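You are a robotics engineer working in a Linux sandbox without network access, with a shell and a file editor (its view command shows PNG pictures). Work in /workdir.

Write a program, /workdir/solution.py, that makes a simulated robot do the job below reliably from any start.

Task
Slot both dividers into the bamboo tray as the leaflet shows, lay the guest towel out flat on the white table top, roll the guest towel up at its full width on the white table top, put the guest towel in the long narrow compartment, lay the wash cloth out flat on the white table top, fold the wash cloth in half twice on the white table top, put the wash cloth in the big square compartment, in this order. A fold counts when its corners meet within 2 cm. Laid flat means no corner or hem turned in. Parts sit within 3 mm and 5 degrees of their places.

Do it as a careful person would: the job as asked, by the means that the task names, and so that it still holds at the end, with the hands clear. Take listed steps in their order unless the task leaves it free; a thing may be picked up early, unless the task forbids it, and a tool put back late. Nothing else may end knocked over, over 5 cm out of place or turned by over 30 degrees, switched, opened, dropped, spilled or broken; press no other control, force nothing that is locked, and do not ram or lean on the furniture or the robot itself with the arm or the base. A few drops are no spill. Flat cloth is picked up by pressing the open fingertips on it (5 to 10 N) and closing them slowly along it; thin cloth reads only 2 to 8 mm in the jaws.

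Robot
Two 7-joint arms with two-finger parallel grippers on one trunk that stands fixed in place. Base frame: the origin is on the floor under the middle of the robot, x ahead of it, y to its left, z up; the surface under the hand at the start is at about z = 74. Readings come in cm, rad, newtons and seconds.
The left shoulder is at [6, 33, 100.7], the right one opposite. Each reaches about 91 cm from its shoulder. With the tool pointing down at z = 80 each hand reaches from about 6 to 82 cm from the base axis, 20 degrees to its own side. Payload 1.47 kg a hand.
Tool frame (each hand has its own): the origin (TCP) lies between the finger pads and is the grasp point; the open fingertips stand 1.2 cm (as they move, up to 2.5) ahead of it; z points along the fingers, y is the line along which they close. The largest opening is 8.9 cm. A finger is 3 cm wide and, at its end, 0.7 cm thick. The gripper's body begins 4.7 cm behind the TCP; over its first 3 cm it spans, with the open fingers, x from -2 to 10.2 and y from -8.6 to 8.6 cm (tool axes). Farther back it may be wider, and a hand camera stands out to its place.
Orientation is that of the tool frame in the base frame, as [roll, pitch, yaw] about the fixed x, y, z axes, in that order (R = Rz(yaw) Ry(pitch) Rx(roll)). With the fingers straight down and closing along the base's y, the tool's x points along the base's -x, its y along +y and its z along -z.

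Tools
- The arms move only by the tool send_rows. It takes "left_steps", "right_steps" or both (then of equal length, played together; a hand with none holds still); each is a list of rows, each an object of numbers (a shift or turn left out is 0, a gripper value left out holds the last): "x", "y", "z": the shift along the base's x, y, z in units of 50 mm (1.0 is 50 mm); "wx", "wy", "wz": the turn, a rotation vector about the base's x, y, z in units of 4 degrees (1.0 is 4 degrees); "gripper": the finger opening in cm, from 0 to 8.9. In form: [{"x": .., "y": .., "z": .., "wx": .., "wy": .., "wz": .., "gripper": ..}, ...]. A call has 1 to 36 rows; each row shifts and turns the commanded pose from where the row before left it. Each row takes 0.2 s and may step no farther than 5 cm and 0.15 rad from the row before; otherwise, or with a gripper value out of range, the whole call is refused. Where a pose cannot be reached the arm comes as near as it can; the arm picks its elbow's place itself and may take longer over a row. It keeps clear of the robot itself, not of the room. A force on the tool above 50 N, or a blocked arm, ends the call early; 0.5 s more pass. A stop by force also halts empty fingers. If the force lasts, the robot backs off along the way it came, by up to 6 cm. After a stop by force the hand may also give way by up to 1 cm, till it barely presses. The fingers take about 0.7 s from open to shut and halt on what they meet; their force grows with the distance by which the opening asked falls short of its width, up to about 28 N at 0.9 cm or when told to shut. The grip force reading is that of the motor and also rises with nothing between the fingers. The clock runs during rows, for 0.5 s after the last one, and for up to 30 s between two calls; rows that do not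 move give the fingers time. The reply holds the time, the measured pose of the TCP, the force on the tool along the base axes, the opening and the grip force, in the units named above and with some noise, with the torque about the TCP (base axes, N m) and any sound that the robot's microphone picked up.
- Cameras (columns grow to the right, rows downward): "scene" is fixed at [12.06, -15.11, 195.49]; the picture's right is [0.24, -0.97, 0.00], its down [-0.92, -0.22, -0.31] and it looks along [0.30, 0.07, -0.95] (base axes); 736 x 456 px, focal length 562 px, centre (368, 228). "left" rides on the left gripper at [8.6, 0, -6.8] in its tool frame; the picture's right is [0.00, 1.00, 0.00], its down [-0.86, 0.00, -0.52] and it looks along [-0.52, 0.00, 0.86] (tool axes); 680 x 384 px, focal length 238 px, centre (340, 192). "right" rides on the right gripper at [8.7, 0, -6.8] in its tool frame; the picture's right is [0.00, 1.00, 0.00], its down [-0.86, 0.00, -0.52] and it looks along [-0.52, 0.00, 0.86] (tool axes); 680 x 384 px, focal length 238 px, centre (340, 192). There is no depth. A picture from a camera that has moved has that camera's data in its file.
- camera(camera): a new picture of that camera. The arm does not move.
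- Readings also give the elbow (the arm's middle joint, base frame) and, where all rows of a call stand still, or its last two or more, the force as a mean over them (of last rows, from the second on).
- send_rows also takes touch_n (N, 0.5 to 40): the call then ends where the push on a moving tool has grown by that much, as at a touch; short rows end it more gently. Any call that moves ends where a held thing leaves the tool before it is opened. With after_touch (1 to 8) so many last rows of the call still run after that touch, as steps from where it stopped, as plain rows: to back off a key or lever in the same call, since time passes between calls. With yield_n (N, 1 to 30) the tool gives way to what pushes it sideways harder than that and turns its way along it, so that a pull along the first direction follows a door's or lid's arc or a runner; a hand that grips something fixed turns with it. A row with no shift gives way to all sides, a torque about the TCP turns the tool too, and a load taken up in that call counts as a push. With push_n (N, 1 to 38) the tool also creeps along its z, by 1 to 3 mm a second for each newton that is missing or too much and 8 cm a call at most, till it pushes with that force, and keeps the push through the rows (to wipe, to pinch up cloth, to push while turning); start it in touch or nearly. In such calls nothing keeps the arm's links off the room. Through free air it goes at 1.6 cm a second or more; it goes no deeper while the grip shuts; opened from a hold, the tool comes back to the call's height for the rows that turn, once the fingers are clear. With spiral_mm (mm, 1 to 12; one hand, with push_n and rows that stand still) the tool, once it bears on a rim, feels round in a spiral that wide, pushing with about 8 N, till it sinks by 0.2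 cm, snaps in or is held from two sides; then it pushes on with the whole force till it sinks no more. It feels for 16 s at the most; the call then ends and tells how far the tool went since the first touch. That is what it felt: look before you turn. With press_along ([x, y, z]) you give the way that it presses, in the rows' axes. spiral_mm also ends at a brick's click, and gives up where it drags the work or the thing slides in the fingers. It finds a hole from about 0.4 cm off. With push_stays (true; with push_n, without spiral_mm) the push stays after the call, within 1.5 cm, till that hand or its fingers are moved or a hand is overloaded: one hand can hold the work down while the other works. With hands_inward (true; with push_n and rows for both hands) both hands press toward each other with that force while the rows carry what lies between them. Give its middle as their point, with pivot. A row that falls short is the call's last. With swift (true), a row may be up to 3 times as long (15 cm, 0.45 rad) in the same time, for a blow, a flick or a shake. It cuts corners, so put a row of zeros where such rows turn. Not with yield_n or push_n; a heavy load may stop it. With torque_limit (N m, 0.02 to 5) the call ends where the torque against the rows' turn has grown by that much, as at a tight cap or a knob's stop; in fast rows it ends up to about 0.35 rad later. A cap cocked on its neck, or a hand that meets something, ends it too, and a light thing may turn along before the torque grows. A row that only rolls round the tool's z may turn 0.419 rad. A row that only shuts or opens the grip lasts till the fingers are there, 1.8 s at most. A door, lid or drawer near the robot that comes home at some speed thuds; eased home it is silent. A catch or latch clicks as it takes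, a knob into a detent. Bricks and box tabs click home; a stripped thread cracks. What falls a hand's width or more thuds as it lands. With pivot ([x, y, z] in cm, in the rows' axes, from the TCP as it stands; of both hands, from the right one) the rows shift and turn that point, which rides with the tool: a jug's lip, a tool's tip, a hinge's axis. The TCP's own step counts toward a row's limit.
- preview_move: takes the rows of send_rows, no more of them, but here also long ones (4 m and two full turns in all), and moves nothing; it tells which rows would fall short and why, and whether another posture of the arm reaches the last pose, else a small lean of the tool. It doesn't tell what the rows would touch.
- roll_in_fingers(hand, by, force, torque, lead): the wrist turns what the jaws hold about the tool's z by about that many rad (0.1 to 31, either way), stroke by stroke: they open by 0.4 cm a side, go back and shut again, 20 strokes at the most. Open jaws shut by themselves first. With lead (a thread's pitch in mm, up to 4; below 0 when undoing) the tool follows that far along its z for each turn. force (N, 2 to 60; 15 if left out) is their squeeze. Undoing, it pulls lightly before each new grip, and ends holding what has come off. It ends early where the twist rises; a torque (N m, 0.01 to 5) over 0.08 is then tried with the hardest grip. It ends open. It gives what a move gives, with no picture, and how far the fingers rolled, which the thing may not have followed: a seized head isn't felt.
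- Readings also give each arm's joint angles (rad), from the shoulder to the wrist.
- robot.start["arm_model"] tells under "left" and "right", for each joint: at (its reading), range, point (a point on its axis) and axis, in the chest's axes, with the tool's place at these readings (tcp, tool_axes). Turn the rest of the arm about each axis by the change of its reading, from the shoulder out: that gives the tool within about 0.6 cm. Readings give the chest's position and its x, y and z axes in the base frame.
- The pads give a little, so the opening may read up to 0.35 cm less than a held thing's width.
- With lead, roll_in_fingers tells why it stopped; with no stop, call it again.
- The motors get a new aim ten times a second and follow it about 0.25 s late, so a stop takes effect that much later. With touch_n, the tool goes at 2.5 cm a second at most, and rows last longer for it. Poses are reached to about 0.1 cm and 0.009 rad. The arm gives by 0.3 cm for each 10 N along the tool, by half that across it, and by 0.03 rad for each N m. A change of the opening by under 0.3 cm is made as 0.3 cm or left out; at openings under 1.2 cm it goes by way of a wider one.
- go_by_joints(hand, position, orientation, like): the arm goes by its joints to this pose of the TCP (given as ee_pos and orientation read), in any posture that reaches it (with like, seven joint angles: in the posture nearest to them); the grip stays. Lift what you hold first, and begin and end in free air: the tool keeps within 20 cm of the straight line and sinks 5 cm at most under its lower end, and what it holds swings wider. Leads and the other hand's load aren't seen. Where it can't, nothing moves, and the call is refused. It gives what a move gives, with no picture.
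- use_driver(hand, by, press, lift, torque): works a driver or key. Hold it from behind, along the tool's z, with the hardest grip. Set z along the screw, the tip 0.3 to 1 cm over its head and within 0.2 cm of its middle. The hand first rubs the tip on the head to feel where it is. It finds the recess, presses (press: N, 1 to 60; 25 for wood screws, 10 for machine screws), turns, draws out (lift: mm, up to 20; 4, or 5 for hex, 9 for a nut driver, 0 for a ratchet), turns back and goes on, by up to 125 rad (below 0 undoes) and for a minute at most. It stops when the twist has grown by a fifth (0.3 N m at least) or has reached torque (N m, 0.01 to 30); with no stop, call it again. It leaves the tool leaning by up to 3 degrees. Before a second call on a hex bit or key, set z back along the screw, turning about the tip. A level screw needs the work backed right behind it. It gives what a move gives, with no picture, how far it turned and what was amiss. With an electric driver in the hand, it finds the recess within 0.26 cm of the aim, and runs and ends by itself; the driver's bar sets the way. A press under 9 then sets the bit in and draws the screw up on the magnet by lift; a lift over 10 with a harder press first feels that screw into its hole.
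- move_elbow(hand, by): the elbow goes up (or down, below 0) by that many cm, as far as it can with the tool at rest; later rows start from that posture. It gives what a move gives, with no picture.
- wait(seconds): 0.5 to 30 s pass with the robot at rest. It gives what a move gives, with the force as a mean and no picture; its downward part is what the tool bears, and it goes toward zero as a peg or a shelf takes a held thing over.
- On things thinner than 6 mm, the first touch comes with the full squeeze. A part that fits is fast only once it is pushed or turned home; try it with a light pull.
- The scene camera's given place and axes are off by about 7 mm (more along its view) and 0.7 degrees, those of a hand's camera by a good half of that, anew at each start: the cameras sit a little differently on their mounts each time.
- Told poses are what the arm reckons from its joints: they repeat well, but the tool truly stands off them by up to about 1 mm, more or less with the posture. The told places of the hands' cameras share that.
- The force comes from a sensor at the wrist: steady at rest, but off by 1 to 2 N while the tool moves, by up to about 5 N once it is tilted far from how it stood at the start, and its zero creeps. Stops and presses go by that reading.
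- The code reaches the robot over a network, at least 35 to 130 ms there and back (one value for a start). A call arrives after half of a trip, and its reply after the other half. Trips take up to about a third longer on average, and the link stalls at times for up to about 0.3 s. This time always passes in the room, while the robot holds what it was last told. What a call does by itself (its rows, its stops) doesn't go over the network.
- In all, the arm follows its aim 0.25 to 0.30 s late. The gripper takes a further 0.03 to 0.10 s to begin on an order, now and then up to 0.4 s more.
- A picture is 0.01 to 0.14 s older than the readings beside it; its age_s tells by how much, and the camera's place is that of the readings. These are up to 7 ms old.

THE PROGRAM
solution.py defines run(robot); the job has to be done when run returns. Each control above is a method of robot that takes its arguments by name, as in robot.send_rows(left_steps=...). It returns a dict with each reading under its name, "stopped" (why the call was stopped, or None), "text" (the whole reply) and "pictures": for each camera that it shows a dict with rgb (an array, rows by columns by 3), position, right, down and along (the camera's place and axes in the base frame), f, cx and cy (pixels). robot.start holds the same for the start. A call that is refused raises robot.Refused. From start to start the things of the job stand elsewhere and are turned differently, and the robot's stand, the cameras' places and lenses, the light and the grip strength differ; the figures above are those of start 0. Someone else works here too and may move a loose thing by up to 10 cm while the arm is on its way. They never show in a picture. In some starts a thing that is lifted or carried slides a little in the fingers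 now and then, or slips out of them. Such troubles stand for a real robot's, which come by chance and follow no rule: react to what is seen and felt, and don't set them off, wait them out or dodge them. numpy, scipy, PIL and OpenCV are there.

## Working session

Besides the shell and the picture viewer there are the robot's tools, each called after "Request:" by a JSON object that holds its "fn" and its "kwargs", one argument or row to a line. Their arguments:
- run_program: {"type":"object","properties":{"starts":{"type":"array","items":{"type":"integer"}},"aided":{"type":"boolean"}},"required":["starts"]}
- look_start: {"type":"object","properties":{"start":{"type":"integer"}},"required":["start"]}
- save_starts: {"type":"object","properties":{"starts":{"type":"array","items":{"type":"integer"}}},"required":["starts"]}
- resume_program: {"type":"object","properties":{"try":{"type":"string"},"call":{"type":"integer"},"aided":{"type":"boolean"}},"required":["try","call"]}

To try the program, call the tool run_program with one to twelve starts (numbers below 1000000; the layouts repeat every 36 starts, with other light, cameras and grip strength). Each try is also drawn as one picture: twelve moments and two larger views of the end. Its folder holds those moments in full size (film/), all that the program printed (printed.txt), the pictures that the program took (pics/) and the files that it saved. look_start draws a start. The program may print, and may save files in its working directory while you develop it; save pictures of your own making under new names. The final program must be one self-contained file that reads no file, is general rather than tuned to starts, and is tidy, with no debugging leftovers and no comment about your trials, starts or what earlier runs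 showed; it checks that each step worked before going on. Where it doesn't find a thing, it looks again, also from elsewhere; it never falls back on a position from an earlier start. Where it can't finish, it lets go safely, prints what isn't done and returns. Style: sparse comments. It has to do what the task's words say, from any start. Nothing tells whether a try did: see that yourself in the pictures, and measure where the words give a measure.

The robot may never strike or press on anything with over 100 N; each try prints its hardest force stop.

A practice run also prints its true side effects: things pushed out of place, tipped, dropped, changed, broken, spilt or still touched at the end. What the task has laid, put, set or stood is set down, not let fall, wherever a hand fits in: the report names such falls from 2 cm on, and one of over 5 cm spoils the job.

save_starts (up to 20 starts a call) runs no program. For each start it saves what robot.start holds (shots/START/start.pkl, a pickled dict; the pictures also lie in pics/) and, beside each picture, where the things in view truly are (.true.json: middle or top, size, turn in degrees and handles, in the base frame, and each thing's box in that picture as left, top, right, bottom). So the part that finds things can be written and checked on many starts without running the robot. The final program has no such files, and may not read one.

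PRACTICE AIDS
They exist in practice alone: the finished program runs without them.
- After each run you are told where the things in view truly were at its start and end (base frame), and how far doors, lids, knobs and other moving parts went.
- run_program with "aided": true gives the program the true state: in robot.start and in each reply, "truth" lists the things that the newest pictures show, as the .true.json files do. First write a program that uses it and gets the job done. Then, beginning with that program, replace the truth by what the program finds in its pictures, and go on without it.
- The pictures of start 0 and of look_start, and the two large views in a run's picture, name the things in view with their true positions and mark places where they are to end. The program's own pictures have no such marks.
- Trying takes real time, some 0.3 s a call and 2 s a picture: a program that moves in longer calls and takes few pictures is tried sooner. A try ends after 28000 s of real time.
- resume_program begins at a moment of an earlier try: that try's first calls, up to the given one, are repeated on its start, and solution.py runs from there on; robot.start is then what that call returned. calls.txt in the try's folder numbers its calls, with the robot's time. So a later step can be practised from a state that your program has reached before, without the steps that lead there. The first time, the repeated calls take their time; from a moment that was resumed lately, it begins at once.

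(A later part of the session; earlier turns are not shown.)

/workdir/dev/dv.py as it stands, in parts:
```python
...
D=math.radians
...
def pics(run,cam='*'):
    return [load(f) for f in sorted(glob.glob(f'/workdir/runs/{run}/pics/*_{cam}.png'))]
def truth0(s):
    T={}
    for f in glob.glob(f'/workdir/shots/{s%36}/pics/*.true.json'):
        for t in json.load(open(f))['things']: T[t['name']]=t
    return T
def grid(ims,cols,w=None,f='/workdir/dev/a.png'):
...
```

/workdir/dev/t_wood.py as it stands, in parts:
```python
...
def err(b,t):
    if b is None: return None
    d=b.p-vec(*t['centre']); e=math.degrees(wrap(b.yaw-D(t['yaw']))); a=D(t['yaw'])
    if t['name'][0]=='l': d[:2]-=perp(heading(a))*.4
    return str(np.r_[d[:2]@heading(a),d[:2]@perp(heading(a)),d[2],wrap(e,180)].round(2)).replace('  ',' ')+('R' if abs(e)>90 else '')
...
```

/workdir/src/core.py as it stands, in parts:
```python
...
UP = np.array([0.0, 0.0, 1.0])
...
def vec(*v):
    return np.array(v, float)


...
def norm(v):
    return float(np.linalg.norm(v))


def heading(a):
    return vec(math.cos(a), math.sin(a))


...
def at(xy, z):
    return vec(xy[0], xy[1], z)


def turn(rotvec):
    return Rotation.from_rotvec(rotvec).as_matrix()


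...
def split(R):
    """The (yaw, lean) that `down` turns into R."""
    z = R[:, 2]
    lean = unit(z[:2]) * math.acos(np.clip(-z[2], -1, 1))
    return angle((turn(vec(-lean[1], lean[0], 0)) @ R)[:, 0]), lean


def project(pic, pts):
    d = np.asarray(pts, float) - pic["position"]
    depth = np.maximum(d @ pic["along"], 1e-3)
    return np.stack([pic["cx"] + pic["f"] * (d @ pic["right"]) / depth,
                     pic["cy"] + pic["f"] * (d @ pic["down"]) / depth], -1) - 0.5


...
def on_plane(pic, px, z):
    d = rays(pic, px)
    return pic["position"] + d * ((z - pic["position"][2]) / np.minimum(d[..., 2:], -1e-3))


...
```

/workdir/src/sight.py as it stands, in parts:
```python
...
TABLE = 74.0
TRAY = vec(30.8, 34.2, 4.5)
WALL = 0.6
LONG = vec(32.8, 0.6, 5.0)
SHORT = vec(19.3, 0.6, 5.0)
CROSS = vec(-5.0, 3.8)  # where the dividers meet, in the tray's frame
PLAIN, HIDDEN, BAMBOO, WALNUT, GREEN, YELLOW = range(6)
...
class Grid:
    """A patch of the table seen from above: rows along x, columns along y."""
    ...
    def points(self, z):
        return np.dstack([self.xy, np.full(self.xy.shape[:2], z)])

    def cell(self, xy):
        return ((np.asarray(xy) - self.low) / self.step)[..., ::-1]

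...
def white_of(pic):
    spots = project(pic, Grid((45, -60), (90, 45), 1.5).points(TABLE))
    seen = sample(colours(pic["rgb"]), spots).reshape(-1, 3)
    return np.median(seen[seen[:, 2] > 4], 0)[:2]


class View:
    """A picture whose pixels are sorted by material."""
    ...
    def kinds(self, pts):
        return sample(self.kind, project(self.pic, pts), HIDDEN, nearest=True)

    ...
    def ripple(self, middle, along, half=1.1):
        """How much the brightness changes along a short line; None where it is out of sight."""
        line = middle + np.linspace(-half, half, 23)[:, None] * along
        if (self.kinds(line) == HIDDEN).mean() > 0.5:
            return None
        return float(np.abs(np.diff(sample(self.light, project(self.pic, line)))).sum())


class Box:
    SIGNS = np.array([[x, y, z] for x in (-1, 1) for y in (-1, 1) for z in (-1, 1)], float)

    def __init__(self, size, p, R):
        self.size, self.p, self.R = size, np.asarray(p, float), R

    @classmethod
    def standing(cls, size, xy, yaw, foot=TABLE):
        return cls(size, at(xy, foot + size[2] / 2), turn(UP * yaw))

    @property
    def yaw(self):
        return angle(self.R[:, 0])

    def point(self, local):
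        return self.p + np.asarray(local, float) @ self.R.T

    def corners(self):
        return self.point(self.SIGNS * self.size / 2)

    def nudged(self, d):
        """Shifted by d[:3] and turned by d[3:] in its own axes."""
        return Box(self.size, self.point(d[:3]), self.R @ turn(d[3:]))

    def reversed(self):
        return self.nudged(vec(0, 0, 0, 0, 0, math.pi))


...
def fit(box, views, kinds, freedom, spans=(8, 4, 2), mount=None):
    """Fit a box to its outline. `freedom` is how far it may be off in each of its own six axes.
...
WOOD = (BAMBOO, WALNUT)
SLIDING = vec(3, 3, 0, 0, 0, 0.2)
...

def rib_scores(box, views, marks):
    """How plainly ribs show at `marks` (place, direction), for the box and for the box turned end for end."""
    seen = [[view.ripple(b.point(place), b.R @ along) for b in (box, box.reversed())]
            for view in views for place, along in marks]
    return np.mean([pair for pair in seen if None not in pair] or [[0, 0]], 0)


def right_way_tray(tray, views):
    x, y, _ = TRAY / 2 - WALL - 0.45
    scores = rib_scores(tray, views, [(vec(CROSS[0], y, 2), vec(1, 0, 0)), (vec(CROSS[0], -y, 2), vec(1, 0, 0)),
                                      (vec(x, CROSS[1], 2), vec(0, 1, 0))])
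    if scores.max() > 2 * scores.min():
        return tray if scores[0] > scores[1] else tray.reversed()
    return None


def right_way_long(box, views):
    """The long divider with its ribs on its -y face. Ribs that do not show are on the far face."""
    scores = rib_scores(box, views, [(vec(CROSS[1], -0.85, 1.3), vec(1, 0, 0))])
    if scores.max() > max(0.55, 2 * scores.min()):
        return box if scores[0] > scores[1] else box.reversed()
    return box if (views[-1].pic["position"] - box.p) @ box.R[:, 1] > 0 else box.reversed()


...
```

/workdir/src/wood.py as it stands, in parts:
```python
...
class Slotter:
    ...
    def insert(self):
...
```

Request:
{"fn": "run_program", "kwargs": {
  "starts": [36,37,38,40,41,42,43,44,45,51,53,62],
  "aided": true
}}

```text
start 36: the program ran to its end; ended at 121 s after 82 calls; force stops 0; side effects: none; picture: runs/024_start36/film.png
truly, at the start (base frame, cm): bamboo tray middle [51.0, -46.8, 76.2], turned 173.0 degrees; long divider middle [62.0, -7.1, 76.9], turned -108.0 degrees; short divider middle [57.7, -5.6, 76.9], turned -108.0 degrees; guest towel middle [42.9, 31.3, 76.1], its own corners [[31.7, 27.8, 74.5], [45.3, 20.8, 76.9], [54.7, 21.0, 74.8], [34.2, 34.5, 78.6]], 29% lying open; white table top top [64.0, -5.0, 74.0], turned -90.0 degrees; long narrow compartment top [61.0, -47.9, 74.6], turned 173.0 degrees; wash cloth middle [69.7, 21.9, 76.0], its own corners [[74.3, 9.0, 74.3], [72.3, 23.0, 74.3], [72.8, 32.5, 74.3], [59.4, 19.0, 74.8]], 32% lying open; big square compartment top [46.8, -39.7, 74.6], turned 173.0 degrees; divider rack middle [59.8, -7.1, 74.9], turned -108.0 degrees
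truly, at the end (base frame, cm): bamboo tray middle [50.8, -46.7, 76.2], turned 173.0 degrees; long divider middle [55.4, -47.2, 77.1], turned -97.0 degrees; short divider middle [45.4, -49.9, 77.1], turned 174.0 degrees; guest towel middle [42.9, 31.3, 76.1], its own corners [[31.7, 27.8, 74.5], [45.3, 20.8, 76.9], [54.7, 21.0, 74.8], [34.2, 34.5, 78.6]], 29% lying open; white table top top [64.0, -5.0, 74.0], turned -90.0 degrees; long narrow compartment top [60.7, -47.9, 74.6], turned 173.0 degrees; wash cloth middle [69.7, 21.9, 76.0], its own corners [[74.3, 9.0, 74.3], [72.3, 23.0, 74.3], [72.8, 32.5, 74.3], [59.4, 19.0, 74.8]], 32% lying open; big square compartment top [46.5, -39.7, 74.6], turned 173.0 degrees

start 37: the program ran to its end; ended at 123 s after 82 calls; force stops 0; side effects: none; picture: runs/024_start37/film.png
truly, at the start (base frame, cm): bamboo tray middle [58.3, -48.8, 76.2], turned -2.0 degrees; long divider middle [71.5, -9.7, 76.9], turned -68.0 degrees; short divider middle [67.3, -11.4, 76.9], turned -68.0 degrees; guest towel middle [52.1, 16.8, 76.2], its own corners [[41.8, 11.4, 74.4], [54.3, 6.8, 77.1], [65.0, 8.3, 74.9], [43.2, 19.4, 78.3]], 28% lying open; white table top top [74.0, -15.0, 74.0], turned -90.0 degrees; long narrow compartment top [48.3, -48.4, 74.6], turned -2.0 degrees; wash cloth middle [84.6, 14.7, 75.9], its own corners [[87.4, 1.5, 74.3], [87.5, 15.4, 74.2], [90.4, 24.0, 74.3], [73.0, 12.7, 74.8]], 33% lying open; big square compartment top [63.2, -55.4, 74.6], turned -2.0 degrees; divider rack middle [69.9, -11.1, 74.9], turned -68.0 degrees
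truly, at the end (base frame, cm): bamboo tray middle [58.5, -48.8, 76.2], turned -2.0 degrees; long divider middle [53.9, -48.6, 77.1], turned 88.0 degrees; short divider middle [63.7, -45.2, 77.1], turned 178.0 degrees; guest towel middle [52.1, 16.8, 76.2], its own corners [[41.8, 11.4, 74.4], [54.3, 6.8, 77.1], [65.0, 8.3, 74.9], [43.2, 19.4, 78.3]], 28% lying open; white table top top [74.0, -15.0, 74.0], turned -90.0 degrees; long narrow compartment top [48.5, -48.5, 74.6], turned -2.0 degrees; wash cloth middle [84.6, 14.7, 75.9], its own corners [[87.4, 1.5, 74.3], [87.5, 15.4, 74.2], [90.4, 24.0, 74.3], [73.0, 12.7, 74.8]], 33% lying open; big square compartment top [63.3, -55.5, 74.6], turned -2.0 degrees

start 38: the program ran to its end; ended at 85 s after 50 calls; force stops 0; side effects: none; picture: runs/024_start38/film.png
truly, at the start (base frame, cm): bamboo tray middle [51.9, -58.6, 76.2], turned -5.0 degrees; long divider middle [60.6, -15.0, 76.9], turned -101.0 degrees; short divider middle [56.1, -14.1, 76.9], turned -101.0 degrees; guest towel middle [41.2, 18.2, 76.2], its own corners [[29.7, 14.0, 74.4], [41.5, 8.5, 77.5], [54.5, 8.5, 74.4], [33.2, 21.2, 78.9]], 28% lying open; white table top top [64.0, -15.0, 74.0], turned -90.0 degrees; long narrow compartment top [41.8, -57.8, 74.6], turned -5.0 degrees; wash cloth middle [73.5, 16.7, 76.0], its own corners [[84.4, 8.9, 74.3], [74.9, 19.2, 74.2], [70.6, 27.7, 74.3], [66.9, 7.1, 74.8]], 34% lying open; big square compartment top [56.4, -65.5, 74.6], turned -5.0 degrees; divider rack middle [58.4, -15.3, 74.9], turned -101.0 degrees
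truly, at the end (base frame, cm): bamboo tray middle [51.8, -58.6, 76.2], turned -5.0 degrees; long divider middle [45.9, -49.5, 77.9], turned 122.0 degrees; short divider middle [56.1, -14.1, 76.9], turned -101.0 degrees; guest towel middle [41.2, 18.2, 76.2], its own corners [[29.7, 14.0, 74.4], [41.5, 8.5, 77.5], [54.5, 8.5, 74.4], [33.2, 21.2, 78.9]], 28% lying open; white table top top [64.0, -15.0, 74.0], turned -90.0 degrees; long narrow compartment top [41.8, -57.8, 74.6], turned -5.0 degrees; wash cloth middle [73.5, 16.7, 76.0], its own corners [[84.4, 8.9, 74.3], [74.9, 19.2, 74.2], [70.6, 27.7, 74.3], [66.9, 7.1, 74.8]], 34% lying open; big square compartment top [56.4, -65.5, 74.6], turned -5.0 degrees
FAILED a move was stopped: stopped in row 26 (right hand): the held thing left the tool; the commanded pose is now the measured one

start 40: the program ran to its end; ended at 123 s after 82 calls; force stops 0; side effects: none; picture: runs/024_start40/film.png
truly, at the start (base frame, cm): bamboo tray middle [54.8, -59.0, 76.2], turned -75.0 degrees; long divider middle [67.0, -10.5, 76.9], turned -80.0 degrees; short divider middle [62.4, -11.3, 76.9], turned -80.0 degrees; guest towel middle [48.7, 22.0, 76.2], its own corners [[37.5, 18.1, 74.5], [51.7, 12.2, 76.8], [61.2, 11.9, 74.4], [40.8, 24.8, 78.7]], 28% lying open; white table top top [69.0, -15.0, 74.0], turned -90.0 degrees; long narrow compartment top [52.2, -49.3, 74.6], turned -75.0 degrees; wash cloth middle [76.2, 11.2, 76.0], its own corners [[81.3, -0.6, 74.3], [78.8, 12.7, 74.2], [79.7, 21.6, 74.3], [65.2, 7.1, 74.8]], 32% lying open; big square compartment top [49.9, -65.6, 74.6], turned -75.0 degrees; divider rack middle [65.0, -11.6, 74.9], turned -80.0 degrees
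truly, at the end (base frame, cm): bamboo tray middle [55.2, -59.1, 76.2], turned -75.0 degrees; long divider middle [54.0, -54.7, 77.1], turned 15.0 degrees; short divider middle [60.1, -63.0, 77.1], turned 105.0 degrees; guest towel middle [48.7, 22.0, 76.2], its own corners [[37.5, 18.1, 74.5], [51.7, 12.2, 76.8], [61.2, 11.9, 74.4], [40.8, 24.8, 78.7]], 28% lying open; white table top top [69.0, -15.0, 74.0], turned -90.0 degrees; long narrow compartment top [52.6, -49.4, 74.6], turned -75.0 degrees; wash cloth middle [76.2, 11.2, 76.0], its own corners [[81.3, -0.6, 74.3], [78.8, 12.7, 74.2], [79.7, 21.6, 74.3], [65.2, 7.1, 74.8]], 32% lying open; big square compartment top [50.2, -65.7, 74.6], turned -75.0 degrees

start 41: the program ran to its end; ended at 152 s after 112 calls; force stops 0; side effects: divider short is still touched; picture: runs/024_start41/film.png
truly, at the start (base frame, cm): bamboo tray middle [44.3, -43.4, 76.2], turned 87.0 degrees; long divider middle [60.7, -8.3, 76.9], turned -98.0 degrees; short divider middle [56.2, -7.7, 76.9], turned -98.0 degrees; guest towel middle [36.6, 28.4, 76.2], its own corners [[25.5, 24.4, 74.4], [39.5, 18.8, 77.1], [49.3, 18.1, 74.4], [27.7, 30.9, 78.6]], 29% lying open; white table top top [59.0, -10.0, 74.0], turned -90.0 degrees; long narrow compartment top [43.9, -53.4, 74.6], turned 87.0 degrees; wash cloth middle [65.3, 15.6, 76.1], its own corners [[75.6, 7.0, 74.3], [67.3, 18.0, 74.2], [64.4, 26.2, 74.3], [56.7, 7.7, 74.7]], 33% lying open; big square compartment top [51.0, -38.6, 74.6], turned 87.0 degrees; divider rack middle [58.6, -8.8, 74.9], turned -98.0 degrees
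truly, at the end (base frame, cm): bamboo tray middle [44.9, -43.3, 76.2], turned 87.0 degrees; long divider middle [44.7, -48.0, 77.1], turned 177.0 degrees; short divider middle [41.4, -38.0, 83.1], turned -93.0 degrees; guest towel middle [36.6, 28.4, 76.2], its own corners [[25.5, 24.4, 74.4], [39.5, 18.8, 77.1], [49.3, 18.1, 74.4], [27.7, 30.9, 78.6]], 29% lying open; white table top top [59.0, -10.0, 74.0], turned -90.0 degrees; long narrow compartment top [44.3, -53.4, 74.6], turned 87.0 degrees; wash cloth middle [65.3, 15.6, 76.1], its own corners [[75.6, 7.0, 74.3], [67.3, 18.0, 74.2], [64.4, 26.2, 74.3], [56.7, 7.7, 74.7]], 33% lying open; big square compartment top [51.7, -38.6, 74.6], turned 87.0 degrees; divider rack middle [58.5, -8.8, 74.9], turned -99.0 degrees; leaflet middle [81.3, -53.3, 87.3], turned -91.0 degrees
FAILED the short divider does not go into its slots

start 42: the program ran to its end; ended at 121 s after 82 calls; force stops 0; side effects: none; picture: runs/024_start42/film.png
truly, at the start (base frame, cm): bamboo tray middle [54.4, -48.4, 76.2], turned -177.0 degrees; long divider middle [69.9, -9.3, 76.9], turned -68.0 degrees; short divider middle [65.7, -11.0, 76.9], turned -68.0 degrees; guest towel middle [48.0, 25.9, 76.1], its own corners [[36.7, 22.2, 74.5], [51.0, 15.9, 76.8], [60.6, 15.5, 74.4], [40.0, 29.5, 78.9]], 29% lying open; white table top top [69.0, -10.0, 74.0], turned -90.0 degrees; long narrow compartment top [64.5, -47.9, 74.6], turned -177.0 degrees; wash cloth middle [76.4, 23.8, 76.1], its own corners [[85.7, 14.3, 74.3], [77.8, 25.9, 74.3], [75.2, 34.1, 74.7], [69.6, 17.1, 74.8]], 29% lying open; big square compartment top [49.0, -42.2, 74.6], turned -177.0 degrees
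truly, at the end (base frame, cm): bamboo tray middle [54.2, -48.2, 76.2], turned -177.0 degrees; long divider middle [58.8, -48.0, 77.1], turned -87.0 degrees; short divider middle [49.4, -52.3, 77.1], turned -177.0 degrees; guest towel middle [48.0, 25.9, 76.1], its own corners [[36.7, 22.2, 74.5], [51.0, 15.9, 76.8], [60.6, 15.5, 74.4], [40.0, 29.5, 78.9]], 29% lying open; white table top top [69.0, -10.0, 74.0], turned -90.0 degrees; long narrow compartment top [64.2, -47.7, 74.6], turned -177.0 degrees; wash cloth middle [76.4, 23.8, 76.1], its own corners [[85.7, 14.3, 74.3], [77.8, 25.9, 74.3], [75.2, 34.1, 74.7], [69.6, 17.1, 74.8]], 29% lying open; big square compartment top [48.8, -42.0, 74.6], turned -177.0 degrees

start 43: the program ran to its end; ended at 122 s after 82 calls; force stops 0; side effects: none; picture: runs/024_start43/film.png
truly, at the start (base frame, cm): bamboo tray middle [53.9, -57.3, 76.2], turned 7.0 degrees; long divider middle [76.7, -18.9, 76.9], turned -79.0 degrees; short divider middle [72.2, -19.8, 76.9], turned -79.0 degrees; guest towel middle [47.7, 20.3, 76.2], its own corners [[37.2, 15.5, 74.5], [48.0, 10.8, 76.4], [61.0, 11.5, 74.5], [39.0, 22.7, 78.4]], 27% lying open; white table top top [69.0, -15.0, 74.0], turned -90.0 degrees; long narrow compartment top [43.9, -58.6, 74.6], turned 7.0 degrees; wash cloth middle [74.8, 13.0, 76.0], its own corners [[84.2, 3.5, 74.3], [76.3, 14.9, 74.3], [73.2, 24.1, 74.3], [67.2, 5.9, 74.8]], 31% lying open; big square compartment top [59.7, -63.1, 74.6], turned 7.0 degrees
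truly, at the end (base frame, cm): bamboo tray middle [53.9, -57.3, 76.2], turned 7.0 degrees; long divider middle [49.3, -57.9, 77.1], turned 97.0 degrees; short divider middle [58.3, -52.9, 77.1], turned -173.0 degrees; guest towel middle [47.7, 20.3, 76.2], its own corners [[37.2, 15.5, 74.5], [48.0, 10.8, 76.4], [61.0, 11.5, 74.5], [39.0, 22.7, 78.4]], 27% lying open; white table top top [69.0, -15.0, 74.0], turned -90.0 degrees; long narrow compartment top [43.9, -58.6, 74.6], turned 7.0 degrees; wash cloth middle [74.8, 13.0, 76.0], its own corners [[84.2, 3.5, 74.3], [76.3, 14.9, 74.3], [73.2, 24.1, 74.3], [67.2, 5.9, 74.8]], 31% lying open; big square compartment top [59.7, -63.1, 74.6], turned 7.0 degrees

start 44: the program ran to its end; ended at 117 s after 82 calls; force stops 0; side effects: none; picture: runs/024_start44/film.png
truly, at the start (base frame, cm): bamboo tray middle [48.1, -42.7, 76.2], turned 4.0 degrees; long divider middle [59.6, -4.1, 76.9], turned -115.0 degrees; short divider middle [55.5, -2.2, 76.9], turned -115.0 degrees; guest towel middle [43.3, 34.0, 76.2], its own corners [[32.6, 29.6, 74.4], [43.9, 24.2, 77.2], [56.5, 24.6, 74.5], [33.8, 36.2, 78.4]], 29% lying open; white table top top [64.0, -5.0, 74.0], turned -90.0 degrees; long narrow compartment top [38.1, -43.4, 74.6], turned 4.0 degrees; wash cloth middle [71.0, 23.5, 76.0], its own corners [[76.8, 11.8, 74.3], [73.5, 25.0, 74.3], [74.0, 34.0, 74.7], [60.3, 17.8, 74.8]], 33% lying open; big square compartment top [53.6, -48.8, 74.6], turned 4.0 degrees; divider rack middle [57.4, -3.9, 74.9], turned -115.0 degrees
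truly, at the end (base frame, cm): bamboo tray middle [48.2, -42.7, 76.2], turned 4.0 degrees; long divider middle [43.6, -43.0, 77.1], turned 94.0 degrees; short divider middle [53.0, -38.6, 77.1], turned -176.0 degrees; guest towel middle [43.3, 34.0, 76.2], its own corners [[32.6, 29.6, 74.4], [43.9, 24.2, 77.2], [56.5, 24.6, 74.5], [33.8, 36.2, 78.4]], 29% lying open; white table top top [64.0, -5.0, 74.0], turned -90.0 degrees; long narrow compartment top [38.2, -43.4, 74.6], turned 4.0 degrees; wash cloth middle [71.0, 23.5, 76.0], its own corners [[76.8, 11.8, 74.3], [73.5, 25.0, 74.3], [74.0, 34.0, 74.7], [60.3, 17.8, 74.8]], 33% lying open; big square compartment top [53.7, -48.9, 74.6], turned 4.0 degrees

start 45: the program ran to its end; ended at 80 s after 48 calls; force stops 0; side effects: none; picture: runs/024_start45/film.png
truly, at the start (base frame, cm): bamboo tray middle [58.7, -56.5, 76.2], turned -92.0 degrees; long divider middle [73.7, -20.2, 76.9], turned -103.0 degrees; short divider middle [69.2, -19.2, 76.9], turned -103.0 degrees; guest towel middle [51.4, 25.8, 76.2], its own corners [[40.2, 21.6, 74.5], [55.9, 18.2, 76.0], [64.3, 16.1, 74.5], [43.3, 29.0, 78.9]], 28% lying open; white table top top [74.0, -10.0, 74.0], turned -90.0 degrees; long narrow compartment top [59.0, -46.5, 74.6], turned -92.0 degrees; wash cloth middle [78.6, 20.5, 76.1], its own corners [[87.7, 11.1, 74.3], [80.4, 22.7, 74.3], [78.5, 30.2, 74.9], [71.7, 14.7, 74.8]], 28% lying open; big square compartment top [52.0, -61.4, 74.6], turned -92.0 degrees
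truly, at the end (base frame, cm): bamboo tray middle [58.7, -56.5, 76.2], turned -92.0 degrees; long divider middle [73.7, -20.2, 76.9], turned -103.0 degrees; short divider middle [69.2, -19.2, 76.9], turned -103.0 degrees; guest towel middle [51.4, 25.8, 76.2], its own corners [[40.2, 21.6, 74.5], [55.9, 18.2, 76.0], [64.3, 16.1, 74.5], [43.3, 29.0, 78.9]], 28% lying open; white table top top [74.0, -10.0, 74.0], turned -90.0 degrees; long narrow compartment top [59.0, -46.5, 74.6], turned -92.0 degrees; wash cloth middle [78.6, 20.5, 76.1], its own corners [[87.7, 11.1, 74.3], [80.4, 22.7, 74.3], [78.5, 30.2, 74.9], [71.7, 14.7, 74.8]], 28% lying open; big square compartment top [52.0, -61.4, 74.6], turned -92.0 degrees; divider rack middle [71.5, -20.4, 74.9], turned -103.0 degrees
FAILED a move was stopped: stopped in row 3 (right hand): the held thing left the tool; the commanded pose is now the measured one

start 51: the program ran to its end; ended at 112 s after 81 calls; force stops 0; side effects: divider long is still touched; picture: runs/024_start51/film.png
truly, at the start (base frame, cm): bamboo tray middle [49.8, -34.6, 76.2], turned -9.0 degrees; long divider middle [75.4, -0.2, 76.9], turned -80.0 degrees; short divider middle [70.9, -0.9, 76.9], turned -80.0 degrees; guest towel middle [42.2, 45.4, 76.2], its own corners [[31.0, 41.8, 74.4], [45.3, 35.6, 76.8], [54.6, 35.0, 74.6], [33.8, 48.6, 78.9]], 29% lying open; white table top top [64.0, 5.0, 74.0], turned -90.0 degrees; long narrow compartment top [39.9, -33.1, 74.6], turned -9.0 degrees; wash cloth middle [74.1, 36.8, 76.0], its own corners [[76.8, 23.7, 74.3], [76.8, 37.3, 74.3], [79.1, 45.8, 74.5], [62.2, 35.3, 74.8]], 32% lying open; big square compartment top [53.8, -41.8, 74.6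], turned -9.0 degrees; divider rack middle [73.4, -1.3, 74.9], turned -80.0 degrees
truly, at the end (base frame, cm): bamboo tray middle [49.6, -36.6, 76.2], turned -7.0 degrees; long divider middle [45.1, -36.1, 85.1], turned 82.0 degrees; short divider middle [71.3, -1.0, 76.9], turned -81.0 degrees; guest towel middle [42.2, 45.4, 76.2], its own corners [[31.0, 41.8, 74.4], [45.3, 35.6, 76.8], [54.6, 35.0, 74.6], [33.8, 48.6, 78.9]], 29% lying open; white table top top [64.0, 5.0, 74.0], turned -90.0 degrees; long narrow compartment top [39.6, -35.4, 74.6], turned -7.0 degrees; wash cloth middle [74.1, 36.8, 76.0], its own corners [[76.8, 23.7, 74.3], [76.8, 37.3, 74.3], [79.1, 45.8, 74.5], [62.2, 35.3, 74.8]], 32% lying open; big square compartment top [53.8, -43.7, 74.6], turned -7.0 degrees; leaflet middle [81.5, -41.1, 87.3], turned -86.0 degrees
FAILED the long divider does not go into its slots

start 53: the program ran to its end; ended at 118 s after 81 calls; force stops 0; side effects: divider long is still touched; picture: runs/024_start53/film.png
truly, at the start (base frame, cm): bamboo tray middle [45.7, -37.9, 76.2], turned -6.0 degrees; long divider middle [79.9, -5.0, 76.5], turned 83.0 degrees; short divider middle [57.4, -3.4, 76.9], turned -76.0 degrees; guest towel middle [37.4, 35.3, 76.1], its own corners [[27.1, 29.7, 74.4], [41.8, 25.9, 77.0], [50.4, 27.1, 74.9], [29.8, 38.8, 76.8]], 29% lying open; white table top top [59.0, 0.0, 74.0], turned -90.0 degrees; long narrow compartment top [35.7, -36.8, 74.6], turned -6.0 degrees; wash cloth middle [64.2, 30.9, 76.1], its own corners [[71.9, 19.9, 74.3], [66.1, 32.9, 74.3], [64.2, 41.6, 74.8], [56.6, 25.8, 74.8]], 29% lying open; big square compartment top [50.1, -44.9, 74.6], turned -6.0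 degrees; divider rack middle [60.0, -3.5, 74.9], turned -76.0 degrees
truly, at the end (base frame, cm): bamboo tray middle [45.9, -36.9, 76.2], turned -6.0 degrees; long divider middle [41.2, -36.4, 83.2], turned 84.0 degrees; short divider middle [57.4, -3.4, 76.9], turned -76.0 degrees; guest towel middle [37.4, 35.3, 76.1], its own corners [[27.1, 29.7, 74.4], [41.8, 25.9, 77.0], [50.4, 27.1, 74.9], [29.8, 38.8, 76.8]], 29% lying open; white table top top [59.0, 0.0, 74.0], turned -90.0 degrees; long narrow compartment top [35.9, -35.8, 74.6], turned -6.0 degrees; wash cloth middle [64.2, 30.9, 76.1], its own corners [[71.9, 19.9, 74.3], [66.1, 32.9, 74.3], [64.2, 41.6, 74.8], [56.6, 25.8, 74.8]], 29% lying open; big square compartment top [50.1, -44.0, 74.6], turned -6.0 degrees; leaflet middle [78.6, -44.7, 87.3], turned -90.0 degrees; divider rack middle [60.0, -3.5, 74.9], turned -76.0 degrees
FAILED the long divider does not go into its slots

start 62: the program ran to its end; ended at 114 s after 78 calls; force stops 0; side effects: divider long is still touched; picture: runs/024_start62/film.png
truly, at the start (base frame, cm): bamboo tray middle [58.8, -41.8, 76.2], turned -6.0 degrees; long divider middle [85.6, 0.8, 76.5], turned -80.0 degrees; short divider middle [68.0, 0.3, 76.9], turned -114.0 degrees; guest towel middle [47.7, 35.3, 76.2], its own corners [[36.5, 32.6, 74.5], [47.0, 25.0, 77.1], [58.9, 24.5, 74.7], [39.0, 38.6, 78.8]], 28% lying open; white table top top [69.0, 0.0, 74.0], turned -90.0 degrees; long narrow compartment top [48.8, -40.8, 74.6], turned -6.0 degrees; wash cloth middle [75.1, 29.1, 76.1], its own corners [[82.5, 17.8, 74.3], [77.5, 31.2, 74.2], [75.8, 39.5, 74.7], [67.6, 24.5, 74.8]], 30% lying open; big square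 compartment top [63.2, -48.8, 74.6], turned -6.0 degrees; divider rack middle [70.0, -1.4, 74.9], turned -114.0 degrees
truly, at the end (base frame, cm): bamboo tray middle [58.8, -43.0, 76.2], turned -4.0 degrees; long divider middle [54.2, -42.6, 83.1], turned 86.0 degrees; short divider middle [68.0, 0.3, 76.9], turned -114.0 degrees; guest towel middle [47.7, 35.3, 76.2], its own corners [[36.5, 32.6, 74.5], [47.0, 25.0, 77.1], [58.9, 24.5, 74.7], [39.0, 38.6, 78.8]], 28% lying open; white table top top [69.0, 0.0, 74.0], turned -90.0 degrees; long narrow compartment top [48.8, -42.3, 74.6], turned -4.0 degrees; wash cloth middle [75.1, 29.1, 76.1], its own corners [[82.5, 17.8, 74.3], [77.5, 31.2, 74.2], [75.8, 39.5, 74.7], [67.6, 24.5, 74.8]], 30% lying open; big square compartment top [63.4, -49.9, 74.6], turned -4.0 degrees; leaflet middle [90.1, -41.3, 87.3], turned -95.0 degrees
FAILED the long divider does not go into its slots
```

```bash
cd /workdir; cat > dev/lg.sh <<'E'
#!/bin/bash
# lg.sh RUN pattern starts...
r=$1; p=$2; shift; shift
for s in "$@"; do echo "== $s"; egrep "$p" /workdir/runs/${r}_start$s/log.txt | sed 's/  */ /g; s/stopped in row//; s/the force on the tool changed by as much as was asked; the commanded pose now [a-z]*/TOUCH/; s/the commanded pose is now the measured one//; s/array//g; s/\[ /[/g; s/ \]/]/g; s/ -> None//' | cut -c1-${W:-200}; done
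E
chmod +x dev/lg.sh; dev/lg.sh 024 'hold|reme|STOP|DROP|SOUND' 38 45; for s in 41 51 53 62; do dev/lg.sh 024 'hold|reme|STOP|DROP|SOUND|track' $s | tail -n +1 | awk 'NR<=1 || /hold/ || n++<9'| head -14; done
```

```text
== 38
[34 55s] take_hold held [0. 0. 2.32] [0. 0.29 0.] w 0.59 est Box([60.95 -15.38 76.65],-100.8) true ([60.6, -14.9, 76.9], -101.0, 0)
[37 64s] SOUND heard thud
[37 64s] STOP {}  26 (right hand): the held thing left the tool;  (([46.45, -53.63, 91.97]), ([0.1, 0. , 0.3]))
[41 70s] DROP {'name': 'long divider', 'centre': [45.9, -49.5, 77.9], 'size': [32.8, 1.4, 5.0], 'yaw': 122.0, 'tilt': 94, 'foot_top_z': [74.6, 81.1]}
== 45
[34 57s] take_hold held [0.04 0. 2.28] [0. 0.12 0.] w 0.6 est Box([74.06 -20.24 76.95],-102.4) true ([73.7, -20.2, 76.9], -102.0, 0)
[35 59s] STOP {}  3 (right hand): the held thing left the tool;  (([74.05, -20.22, 82.28]), ([-0.2, 0.1, -0.3]))
[39 66s] DROP {'name': 'long divider', 'centre': [73.7, -20.2, 76.9], 'size': [32.8, 1.4, 5.0], 'yaw': -103.0, 'tilt': 0, 'foot_top_z': [74.4, 79.4]}
== 41
[34 53s] take_hold held [0.06 0. 2.28] [0. 0.29 0.] w 0.59 est Box([61.03 -8.61 76.65],-98.5) true ([60.7, -8.3, 76.9], -98.0, 0)
[40 62s] remeasure -> 0.50 held [0.06 -0.02 2.28] [-0. 0.29 -0.04] w 0.59 est Box([44.02 -48.31 89.73],177.1) true ([44.3, -48.0, 90.0], 177.0, 4)
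[40 62s] track_tray -> True ('Box([44.25 -43.37 76.25],87.4)', ([44.3, -43.4, 76.2], 87.0, 0))
[47 71s] STOP {'touch_n': 12}  6 (right hand): TOUCH (([44.01, -48.38, 79.12]), ([0.2, 0. , 0.6]))
[51 76s] track_tray -> True ('Box([44.49 -43.41 76.25],87.4)', ([44.6, -43.4, 76.2], 87.0, 0))
[65 94s] take_hold held [-0.11 0. 2.21] [0. -0.11 0.] w 0.59 est Box([56.16 -7.61 76.91],81.3) true ([56.1, -7.6, 76.9], -99.0, 0)
[71 102s] remeasure -> 0.50 held [-0.11 -0.12 2.21] [-0. -0.11 0.02] w 0.59 est Box([40.84 -37.95 89.82],87.6) true ([41.0, -38.0, 89.8], -92.0, 9)
[71 102s] track_tray -> True ('Box([44.52 -43.57 76.25],87.3)', ([44.6, -43.4, 76.2], 87.0, 0))
[78 111s] STOP {'touch_n': 12}  6 (right hand): TOUCH (([41.15, -38.16, 79.71]), ([-0.3, 0. , 1.1]))
[82 115s] remeasure -> 0.52 held [-0.11 -0.14 2.21] [0. -0.11 -0.02] w 0.59 est Box([40.99 -38.2 89.78],87.8) true ([41.1, -38.2, 89.4], -92.0, 9)
[82 115s] track_tray -> True ('Box([44.64 -43.47 76.25],87.3)', ([44.6, -43.4, 76.2], 87.0, 0))
== 51
[34 53s] take_hold held [-0.12 0. 2.35] [0. 0.12 0.] w 0.6 est Box([75.96 -0.28 76.96],-80.6) true ([75.6, -0.2, 77.0], -81.0, 11)
[40 65s] remeasure -> 0.82 held [-0.12 0.02 2.35] [0. 0.12 0.15] w 0.6 est Box([44.96 -33.96 89.72],80.7) true ([45.3, -34.3, 89.7], 81.0, 5)
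[40 65s] track_tray -> True ('Box([49.86 -34.84 76.25],-8.8)', ([49.8, -34.6, 76.2], -9.0, 0))
[47 73s] STOP {'touch_n': 12}  3 (right hand): TOUCH (([44.93, -34.26, 81.33]), ([-0.3, -0.7, 1.2]))
[51 77s] remeasure -> 0.61 held [-0.12 0.04 2.35] [0. 0.12 0.02] w 0.6 est Box([44.98 -33.93 89.66],81.1) true ([45.4, -34.3, 89.8], 81.0, 11)
[51 77s] track_tray -> True ('Box([49.74 -35.4 76.25],-8.3)', ([49.7, -35.2, 76.2], -8.0, 0))
[58 85s] STOP {'touch_n': 12}  4 (right hand): TOUCH (([44.73, -34.95, 81.09]), ([0.8, -0.8, -1.1]))
[62 89s] remeasure -> 0.68 held [-0.12 0.05 2.35] [0. 0.12 0.] w 0.6 est Box([44.9 -34.61 89.58],81.5) true ([45.3, -35.0, 89.7], 81.0, 11)
[62 89s] track_tray -> True ('Box([49.75 -35.85 76.25],-8.0)', ([49.7, -35.7, 76.2], -8.0, 0))
[69 98s] STOP {'touch_n': 12}  4 (right hand): TOUCH (([44.75, -35.4 , 81.06]), ([0.4, 0. , -0.1]))
== 53
[34 57s] take_hold held [0.05 0. 2.09] [0. 0.24 0.] w 0.6 est Box([79.52 -5.08 76.74],83.1) true ([80.0, -5.1, 76.6], 83.0, 19)
[40 66s] remeasure -> 0.42 held [0.05 -0.12 2.09] [-0. 0.24 -0.15] w 0.6 est Box([40.51 -37.51 89.91],84.1) true ([41.0, -37.5, 88.6], 84.0, 5)
[40 66s] track_tray -> True ('Box([45.62 -37.85 76.25],-5.9)', ([45.7, -37.9, 76.2], -6.0, 0))
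[47 76s] STOP {'touch_n': 12}  4 (right hand): TOUCH (([40.73, -37.24, 80.43]), ([-0.3, -0.1, 1.1]))
[51 80s] remeasure -> 0.42 held [0.05 -0.1 2.09] [-0. 0.24 -0.15] w 0.6 est Box([40.69 -37.43 89.93],83.7) true ([41.2, -37.5, 88.7], 84.0, 5)
[51 80s] track_tray -> True ('Box([45.64 -37.62 76.25],-6.0)', ([45.7, -37.7, 76.2], -6.0, 0))
[58 89s] STOP {'touch_n': 12}  5 (right hand): TOUCH (([40.76, -37.11, 80.39]), ([-0.1, 0.5, 0.]))
[62 94s] remeasure -> 0.38 held [0.05 -0.11 2.09] [-0. 0.24 -0.15] w 0.6 est Box([40.64 -37.19 89.86],84.0) true ([41.1, -37.2, 88.7], 84.0, 4)
[62 94s] track_tray -> True ('Box([45.66 -37.41 76.25],-6.1)', ([45.7, -37.5, 76.2], -6.0, 0))
[69 103s] STOP {'touch_n': 12}  4 (right hand): TOUCH (([40.88, -36.82, 80.39]), ([-0.4, -0.2, 0.5]))
== 62
[34 56s] take_hold held [0.08 0. 1.27] [0. -0.14 0.] w 0.61 est Box([85.95 0.75 77.43],-80.5) true ([86.6, 0.9, 76.2], -82.0, 45)
[40 68s] remeasure -> 0.53 held [0.08 0.16 1.27] [-0. -0.14 0.68] w 0.61 est Box([53.53 -41.2 90.77],83.5) true ([54.1, -41.2, 89.5], 84.0, 7)
[40 68s] track_tray -> True ('Box([58.73 -41.79 76.25],-5.9)', ([58.8, -41.8, 76.2], -6.0, 0))
[44 73s] STOP {'touch_n': 5}  6 (right hand): TOUCH (([53.86, -41.3 , 83.47]), ([-0.4, -0.3, 0.6]))
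[48 77s] remeasure -> 0.30 held [0.08 0.1 1.27] [-0. -0.14 0.6] w 0.61 est Box([53.82 -41.17 90.69],84.4) true ([54.3, -41.2, 89.4], 85.0, 0)
[48 77s] track_tray -> True ('Box([58.64 -42.2 76.25],-5.7)', ([58.7, -42.2, 76.2], -5.0, 0))
[55 86s] STOP {'touch_n': 12}  5 (right hand): TOUCH (([53.75, -41.73, 79.57]), ([-0.8, -0.4, 1.1]))
[59 90s] remeasure -> 0.37 held [0.08 0.14 1.27] [-0. -0.14 0.74] w 0.61 est Box([53.7 -41.63 90.74],84.0) true ([54.2, -41.7, 89.5], 85.0, 4)
[59 90s] track_tray -> True ('Box([58.65 -42.41 76.25],-5.5)', ([58.7, -42.4, 76.2], -5.0, 0))
[66 99s] STOP {'touch_n': 12}  4 (right hand): TOUCH (([53.77, -42.07, 79.95]), ([-0.1, 0.1, 0.6]))
```

```bash
cd /workdir; cat > /tmp/a.py <<'E'
import re,glob,numpy as np,math
np.set_printoptions(precision=2,suppress=True)
num=r'(-?[\d.]+)'
for f in sorted(glob.glob('runs/02[34]_*/log.txt')):
    out=[]; k=0
    for l in open(f):
        m=re.search(r"Box\(\[\s*%s\s+%s\s+%s\s*\],%s\)'?,? (?:true )?\(\[%s, %s, %s\], %s"%((num,)*8),l)
        if not m: continue
        v=np.array(m.groups(),float); what=l.split()[2]; d=v[:3]-v[4:7]; a=math.radians(v[7]); e=np.array([math.cos(a),math.sin(a)]); n=np.array([-e[1],e[0]])
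        if what=='take_hold': k+=1
        if what in('take_hold','remeasure'):
            out.append(f"{what[:4]}({d[:2]@e:.2f},{d[:2]@n-(.4 if k==1 else 0):.2f},{d[2]:.2f})")
        elif what in('calibrate','track_tray') : out.append(f"{what[:3]}({d[0]:.2f},{d[1]:.2f})")
    print(f[9:17],*out[:8])
E
python3 /tmp/a.py
```

```text
start0/l cal(-0.04,-0.07) take(0.14,-0.04,0.04)
start22/ cal(-0.04,0.01) take(0.10,-0.03,0.07) reme(0.10,-0.07,-0.20) tra(0.02,-0.03) tra(-0.09,0.05) take(0.02,0.02,-0.02) reme(0.02,-0.00,-0.05) tra(-0.15,0.02)
start3/l cal(0.04,0.14) take(-0.01,0.05,-0.07) reme(0.04,0.09,-0.18) tra(0.07,0.22) tra(0.08,0.07) take(-0.15,0.02,-0.06) reme(-0.10,-0.04,-0.17) tra(0.16,0.04)
start36/ cal(-0.10,0.17) take(-0.07,-0.05,-0.02) reme(-0.07,-0.12,0.00) tra(-0.10,0.16) tra(-0.11,0.11) take(-0.05,-0.11,0.00) reme(-0.05,-0.13,0.00) tra(-0.07,0.11)
start37/ cal(0.11,0.05) take(-0.24,0.07,-0.02) reme(-0.06,0.05,-0.02) tra(0.09,0.01) tra(0.00,0.00) take(-0.22,0.10,-0.01) reme(-0.18,-0.06,0.02) tra(0.09,0.03)
start38/ cal(0.02,0.09) take(0.40,0.04,-0.25)
start40/ cal(0.16,0.03) take(-0.06,0.01,0.01) reme(-0.00,-0.07,0.02) tra(0.20,0.01) tra(0.09,-0.03) take(0.01,0.04,-0.03) reme(0.06,-0.14,-0.08) tra(0.15,-0.10)
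start41/ cal(-0.02,0.01) take(0.26,-0.03,-0.25) reme(0.26,-0.08,-0.27) tra(-0.05,0.03) tra(-0.11,-0.01) take(0.00,0.06,0.01) reme(-0.04,-0.16,0.02) tra(-0.08,-0.17)
start42/ cal(0.03,-0.01) take(0.06,-0.00,-0.02) reme(0.15,-0.06,-0.01) tra(-0.01,0.01) tra(-0.07,0.00) take(-0.04,0.03,-0.05) reme(-0.17,0.06,-0.04) tra(0.00,-0.02)
start43/ cal(-0.11,0.02) take(0.04,0.04,0.10) reme(-0.08,0.08,0.11) tra(-0.07,0.07) tra(-0.14,0.02) take(-0.01,0.03,0.11) reme(-0.03,0.00,0.11) tra(-0.17,-0.04)
start44/ cal(0.00,0.06) take(-0.06,0.00,0.00) reme(-0.06,-0.00,0.00) tra(0.04,0.05) tra(-0.01,0.05) take(-0.04,0.01,-0.07) reme(-0.02,-0.07,0.25) tra(-0.03,0.08)
start45/ cal(-0.14,0.03) take(-0.04,-0.04,0.05)
start51/ cal(0.09,-0.16) take(0.14,-0.06,-0.04) reme(0.28,-0.01,0.02) tra(0.06,-0.24) reme(0.30,0.07,-0.14) tra(0.04,-0.20) reme(0.32,0.06,-0.12) tra(0.05,-0.15)
start53/ cal(-0.11,0.00) take(-0.04,0.08,0.14) reme(-0.06,0.09,1.31) tra(-0.08,0.05) reme(0.02,0.11,1.23) tra(-0.06,0.08) reme(-0.04,0.06,1.16) tra(-0.04,0.09)
start62/ cal(-0.07,0.01) take(0.06,-1.06,1.23) reme(-0.06,0.17,1.27) tra(-0.07,0.01) reme(-0.01,0.08,1.29) tra(-0.06,0.00) reme(0.03,0.10,1.24) tra(-0.05,-0.01)
```

```bash
cd /workdir; python3 - <<'E'
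s=open('src/sight.py').read()
a=s.index('def right_way_long')
s=s[:a]+'''def silhouette(pic, box, margin=0):
    mask = np.zeros(pic["rgb"].shape[:2], np.uint8)
    corners = Box(box.size + 2 * margin, box.p, box.R).corners()
    hull = cv2.convexHull(np.clip(project(pic, corners) * 8, -3e4, 3e4).astype(np.int32))
    return cv2.fillConvexPoly(mask, hull, 1, shift=3) > 0


def strips(view, length, grid, allowed):
    """Places and headings of dark wooden strips of about this length, the likeliest first."""
    mask = (view.kinds(grid.points(TABLE + 3)) == WALNUT) & allowed(grid.xy)
    field = cv2.dilate(mask.astype(np.float32), np.ones((2, 2)))
    field += 0.08 * np.minimum(ndimage.distance_transform_edt(mask) * grid.step, 2.5).astype(np.float32)
    t = np.arange(-0.68 * length, 0.68 * length, grid.step)
    weights = np.clip((length / 2 - np.abs(t)) / (0.08 * length), -1, 1)
    half, angles, scores = len(t) // 2 + 1, np.radians(np.arange(0, 180, 2)), []
    for a in angles:
        kernel = np.zeros((2 * half + 1,) * 2, np.float32)
        np.add.at(kernel, tuple(np.round(half + t * heading(a)[:, None] / grid.step).astype(int)), weights)
        scores.append(cv2.filter2D(field, -1, kernel / weights.clip(0).sum(), borderType=cv2.BORDER_CONSTANT))
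    best, which, found = np.max(scores, 0), np.argmax(scores, 0), []
    while best.max() > 0.6 and len(found) < 3:
        cell = np.unravel_index(best.argmax(), best.shape)
        found.append((grid.xy[cell], angles[which[cell]]))
        best[np.linalg.norm(grid.xy - grid.xy[cell], axis=-1) < 8] = 0
    return found


def fit_divider(views, size, middle, yaw):
    """A divider in any attitude, from a strip in the first view and its looks in the others."""
    gains = [np.where(v.kind == WALNUT, 1, np.where(v.kind == HIDDEN, 0, -1)).astype(np.int8) for v in views]
    spot = project(views[0].pic, at(middle, TABLE + 3))
    guesses = []
    for roll in np.radians(np.arange(-75, 91, 15)):
        for pitch in (-0.24, -0.12, 0, 0.12, 0.24):
            R = turn(UP * yaw) @ turn(vec(0, pitch, 0)) @ turn(vec(roll, 0, 0))
            lowest = TABLE + np.abs(R[2]) @ size / 2
            for z in np.arange(lowest, TABLE + 8.5, 0.7):
                box = Box(size, on_plane(views[0].pic, spot, z), R)
                guesses.append((sum(int(g[silhouette(v.pic, box)].sum()) for v, g in zip(views, gains)), box))
    guesses.sort(key=lambda g: -g[0])
    fits = [fit(box, views, (WALNUT,), vec(2, 1, 1, 0.2, 0.1, 0.1), (8, 5, 3, 2))[:2] for _, box in guesses[:6]]
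    box, share = max(fits, key=lambda f: f[1])
    if share < 0.35:
        return None
    if box.R[2, 2] > 0.985 and abs(box.R[2, 0]) < 0.035:
        box = Box(size, box.p, turn(UP * box.yaw))
        box = fit(box, views[:1], (WALNUT,), vec(1, 0.3, 0.05, 0, 0, 0.02), (3, 2))[0]
    return box


def right_way_long(box, views, known=None):
    """The long divider with its ribs on its -y face and toward +x. `known` is where +x pointed last."""
    if known is not None and box.R[:, 0] @ known < 0:
        box = box.reversed()
    standing = abs(box.R[2, 2]) > 0.5
    if standing and known is not None:
        return box
    others = [box.reversed()] if standing else [box.nudged(vec(0, 0, 0, math.pi, 0, 0))]
    if not standing and known is None:
        others += [box.reversed(), others[0].reversed()]
    options = [box] + others
    facing = [max((b.p - v.pic["position"]) @ b.R[:, 1] for v in views) for b in options]
    scores = [np.mean([v.ripple(b.point(vec(CROSS[1], -0.85, 1.2)), b.R[:, 0]) or 0 for v in views])
              * (standing or f > 0) for b, f in zip(options, facing)]
    return options[np.argmax(scores) if max(scores) > 0.6 else np.argmin(facing)]
'''
a=s.index('def rib_scores'); b=s.index('def silhouette')
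s=s[:a]+'''def right_way_tray(tray, views):
    """The tray or the tray turned end for end, whichever has its three slots where they belong."""
    x, y, _ = TRAY / 2 - WALL - 0.45
    slots = [(vec(CROSS[0], y, 2), 0), (vec(CROSS[0], -y, 2), 0), (vec(x, CROSS[1], 2), 1)]
    options = (tray, tray.reversed())
    seen = [[v.ripple(b.point(place), b.R[:, axis]) for b in options] for v in views for place, axis in slots]
    scores = np.mean([pair for pair in seen if None not in pair] or [[0, 0]], 0)
    return options[scores.argmax()] if scores.max() > 2 * scores.min() else None


'''+s[b:]
s=s.replace('''    def cell(self, xy):''','''    @classmethod
    def around(cls, xy, radius, step):
        return cls(xy[:2] - radius, xy[:2] + radius, step)

    def cell(self, xy):''')
open('src/sight.py','w').write(s)
E
cat > dev/t_div.py <<'E'
import sys; sys.path.insert(0,'/workdir/dev')
from t_wood import *
for s in (1,4,9,11,13,17,22,26,28,33,38):
    T=truth0(s); t=T['bamboo tray']; tb=T['white table top']['top']
    P=pics(f'022_start{s}' if s<36 else '024_start38','right')[1:]
    w=white_of(P[0]); V=[View(p,w,np.zeros(6)) for p in P]
    tray,sh,m=fit(Box.standing(TRAY,t['centre'],D(t['yaw'])),V[:5],WOOD,SLIDING,(14,7,4,2,2),np.zeros(6))
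    V=[View(p,w,m) for p in P]; ov,top,obl=(V[0],V[5],V[6]) if s<36 else (V[-4],V[-3],V[-1])
    ok=lambda xy:(xy[...,0]<tb[0]+9)|(xy[...,1]>tb[1]-19)
    print(s,end=' ')
    for n,size in (('long divider',LONG),('short divider',SHORT)):
        t0=time.time(); c=strips(ov,size[0],Grid((20,-90),(105,45),.4),ok); t1=time.time()
        print(' |',len(c),c and (c[0][0]-vec(*T[n]['centre'][:2])).round(0),end=' ')
        c=c and strips(top,size[0],Grid.around(c[0][0],26,.25),ok)
        if not c: continue
        b=fit_divider([top,obl],size,*c[0])
        if b and size is LONG: b=right_way_long(b,[top,obl])
        print(err(b,T[n]),b and b.R[2].round(2),round(t1-t0,1),round(time.time()-t1,1),end='')
        if s==38 and b: print(fmt if 0 else (b.p,math.degrees(b.yaw)),end='')
    print()
E
python3 dev/t_div.py | sed 's/  */ /g'
```

```text
1 | 3 [0. 1.] [ 0.15 0.15 -0.13 -0.25] [0. 0. 1.] 0.4 0.5 | 3 [0. 0.] [-0.01 0.04 0.05 -0.16]R [0. 0. 1.] 0.4 0.4
4 | 3 [0. 0.] [ 0.06 -0.03 -0.35 0.75] [0. 0. 1.] 0.3 0.5 | 3 [-0. 0.] [-0.02 -0.04 -0.04 0.63]R [0. 0. 1.] 0.4 0.4
9 | 3 [0. 0.] [ 0.18 -0.14 -0.29 0.45] [0. 0. 1.] 0.3 0.5 | 3 [-0. 0.] [-1.95 0.31 5.4 0.41]R [0. 0. 1.] 0.4 0.5
11 | 3 [-0. 0.] [-0.18 -0.29 -0.25 0.5 ] [0. 0. 1.] 0.3 0.6 | 3 [-0. 0.] [-1.94 4.68 -0.32 0.53]R [0. 0. 1.] 0.5 0.5
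13 | 3 [0. 1.] [-0.22 0.07 -0.14 -0.1 ] [0. 0. 1.] 0.4 0.6 | 3 [ 5. -7.] [-1.34 5.08 -0.19 -0.07]R [0. 0. 1.] 0.5 0.5
17 | 3 [-0. 2.] [ 0.09 -0.04 -0.23 -0.36] [0. 0. 1.] 0.4 0.6 | 3 [21. -6.] None None 0.4 0.5
22 | 3 [-1. 0.] [-0.12 -0.01 -0.11 0.55] [0. 0. 1.] 0.4 0.6 | 3 [15. -2.] [ 0.09 -0.12 -0.13 0.43]R [0. 0. 1.] 0.5 0.5
26 | 3 [-0. 0.] [-0.08 -0.03 -0.09 0.13] [0. 0. 1.] 0.4 0.6 | 3 [16. 8.] [ 0.09 -0.17 -0.19 0.28]R [0. 0. 1.] 0.5 0.5
28 | 3 [ 0. -0.] [-0.28 -0.06 -0.37 0.23] [0. 0. 1.] 0.3 0.6 | 3 [-0. 0.] [ 6.91 4.98 -0.41 0.05]R [0. 0. 1.] 0.5 0.5
33 | 3 [0. 1.] [ 0.05 0.26 -0.04 0.07] [0. 0. 1.] 0.3 0.5 | 3 [0. 1.] [-0.02 0.12 0.06 -0.13]R [0. 0. 1.] 0.4 0.5
38 | 3 [-15. -34.] [36.5 -8.32 0.55 43.29]R [ 0.14 -0.99 -0.05] 0.4 0.5(array([ 45.87, -49.32, 77.45]), 122.28916868536358) | 3 [-15. -30.] [31.58 -7.91 1.44 43.46]R [ 0.14 -0.99 -0.05] 0.4 0.5(array([ 42.31, -43.59, 78.34]), 122.46336492664958)
```

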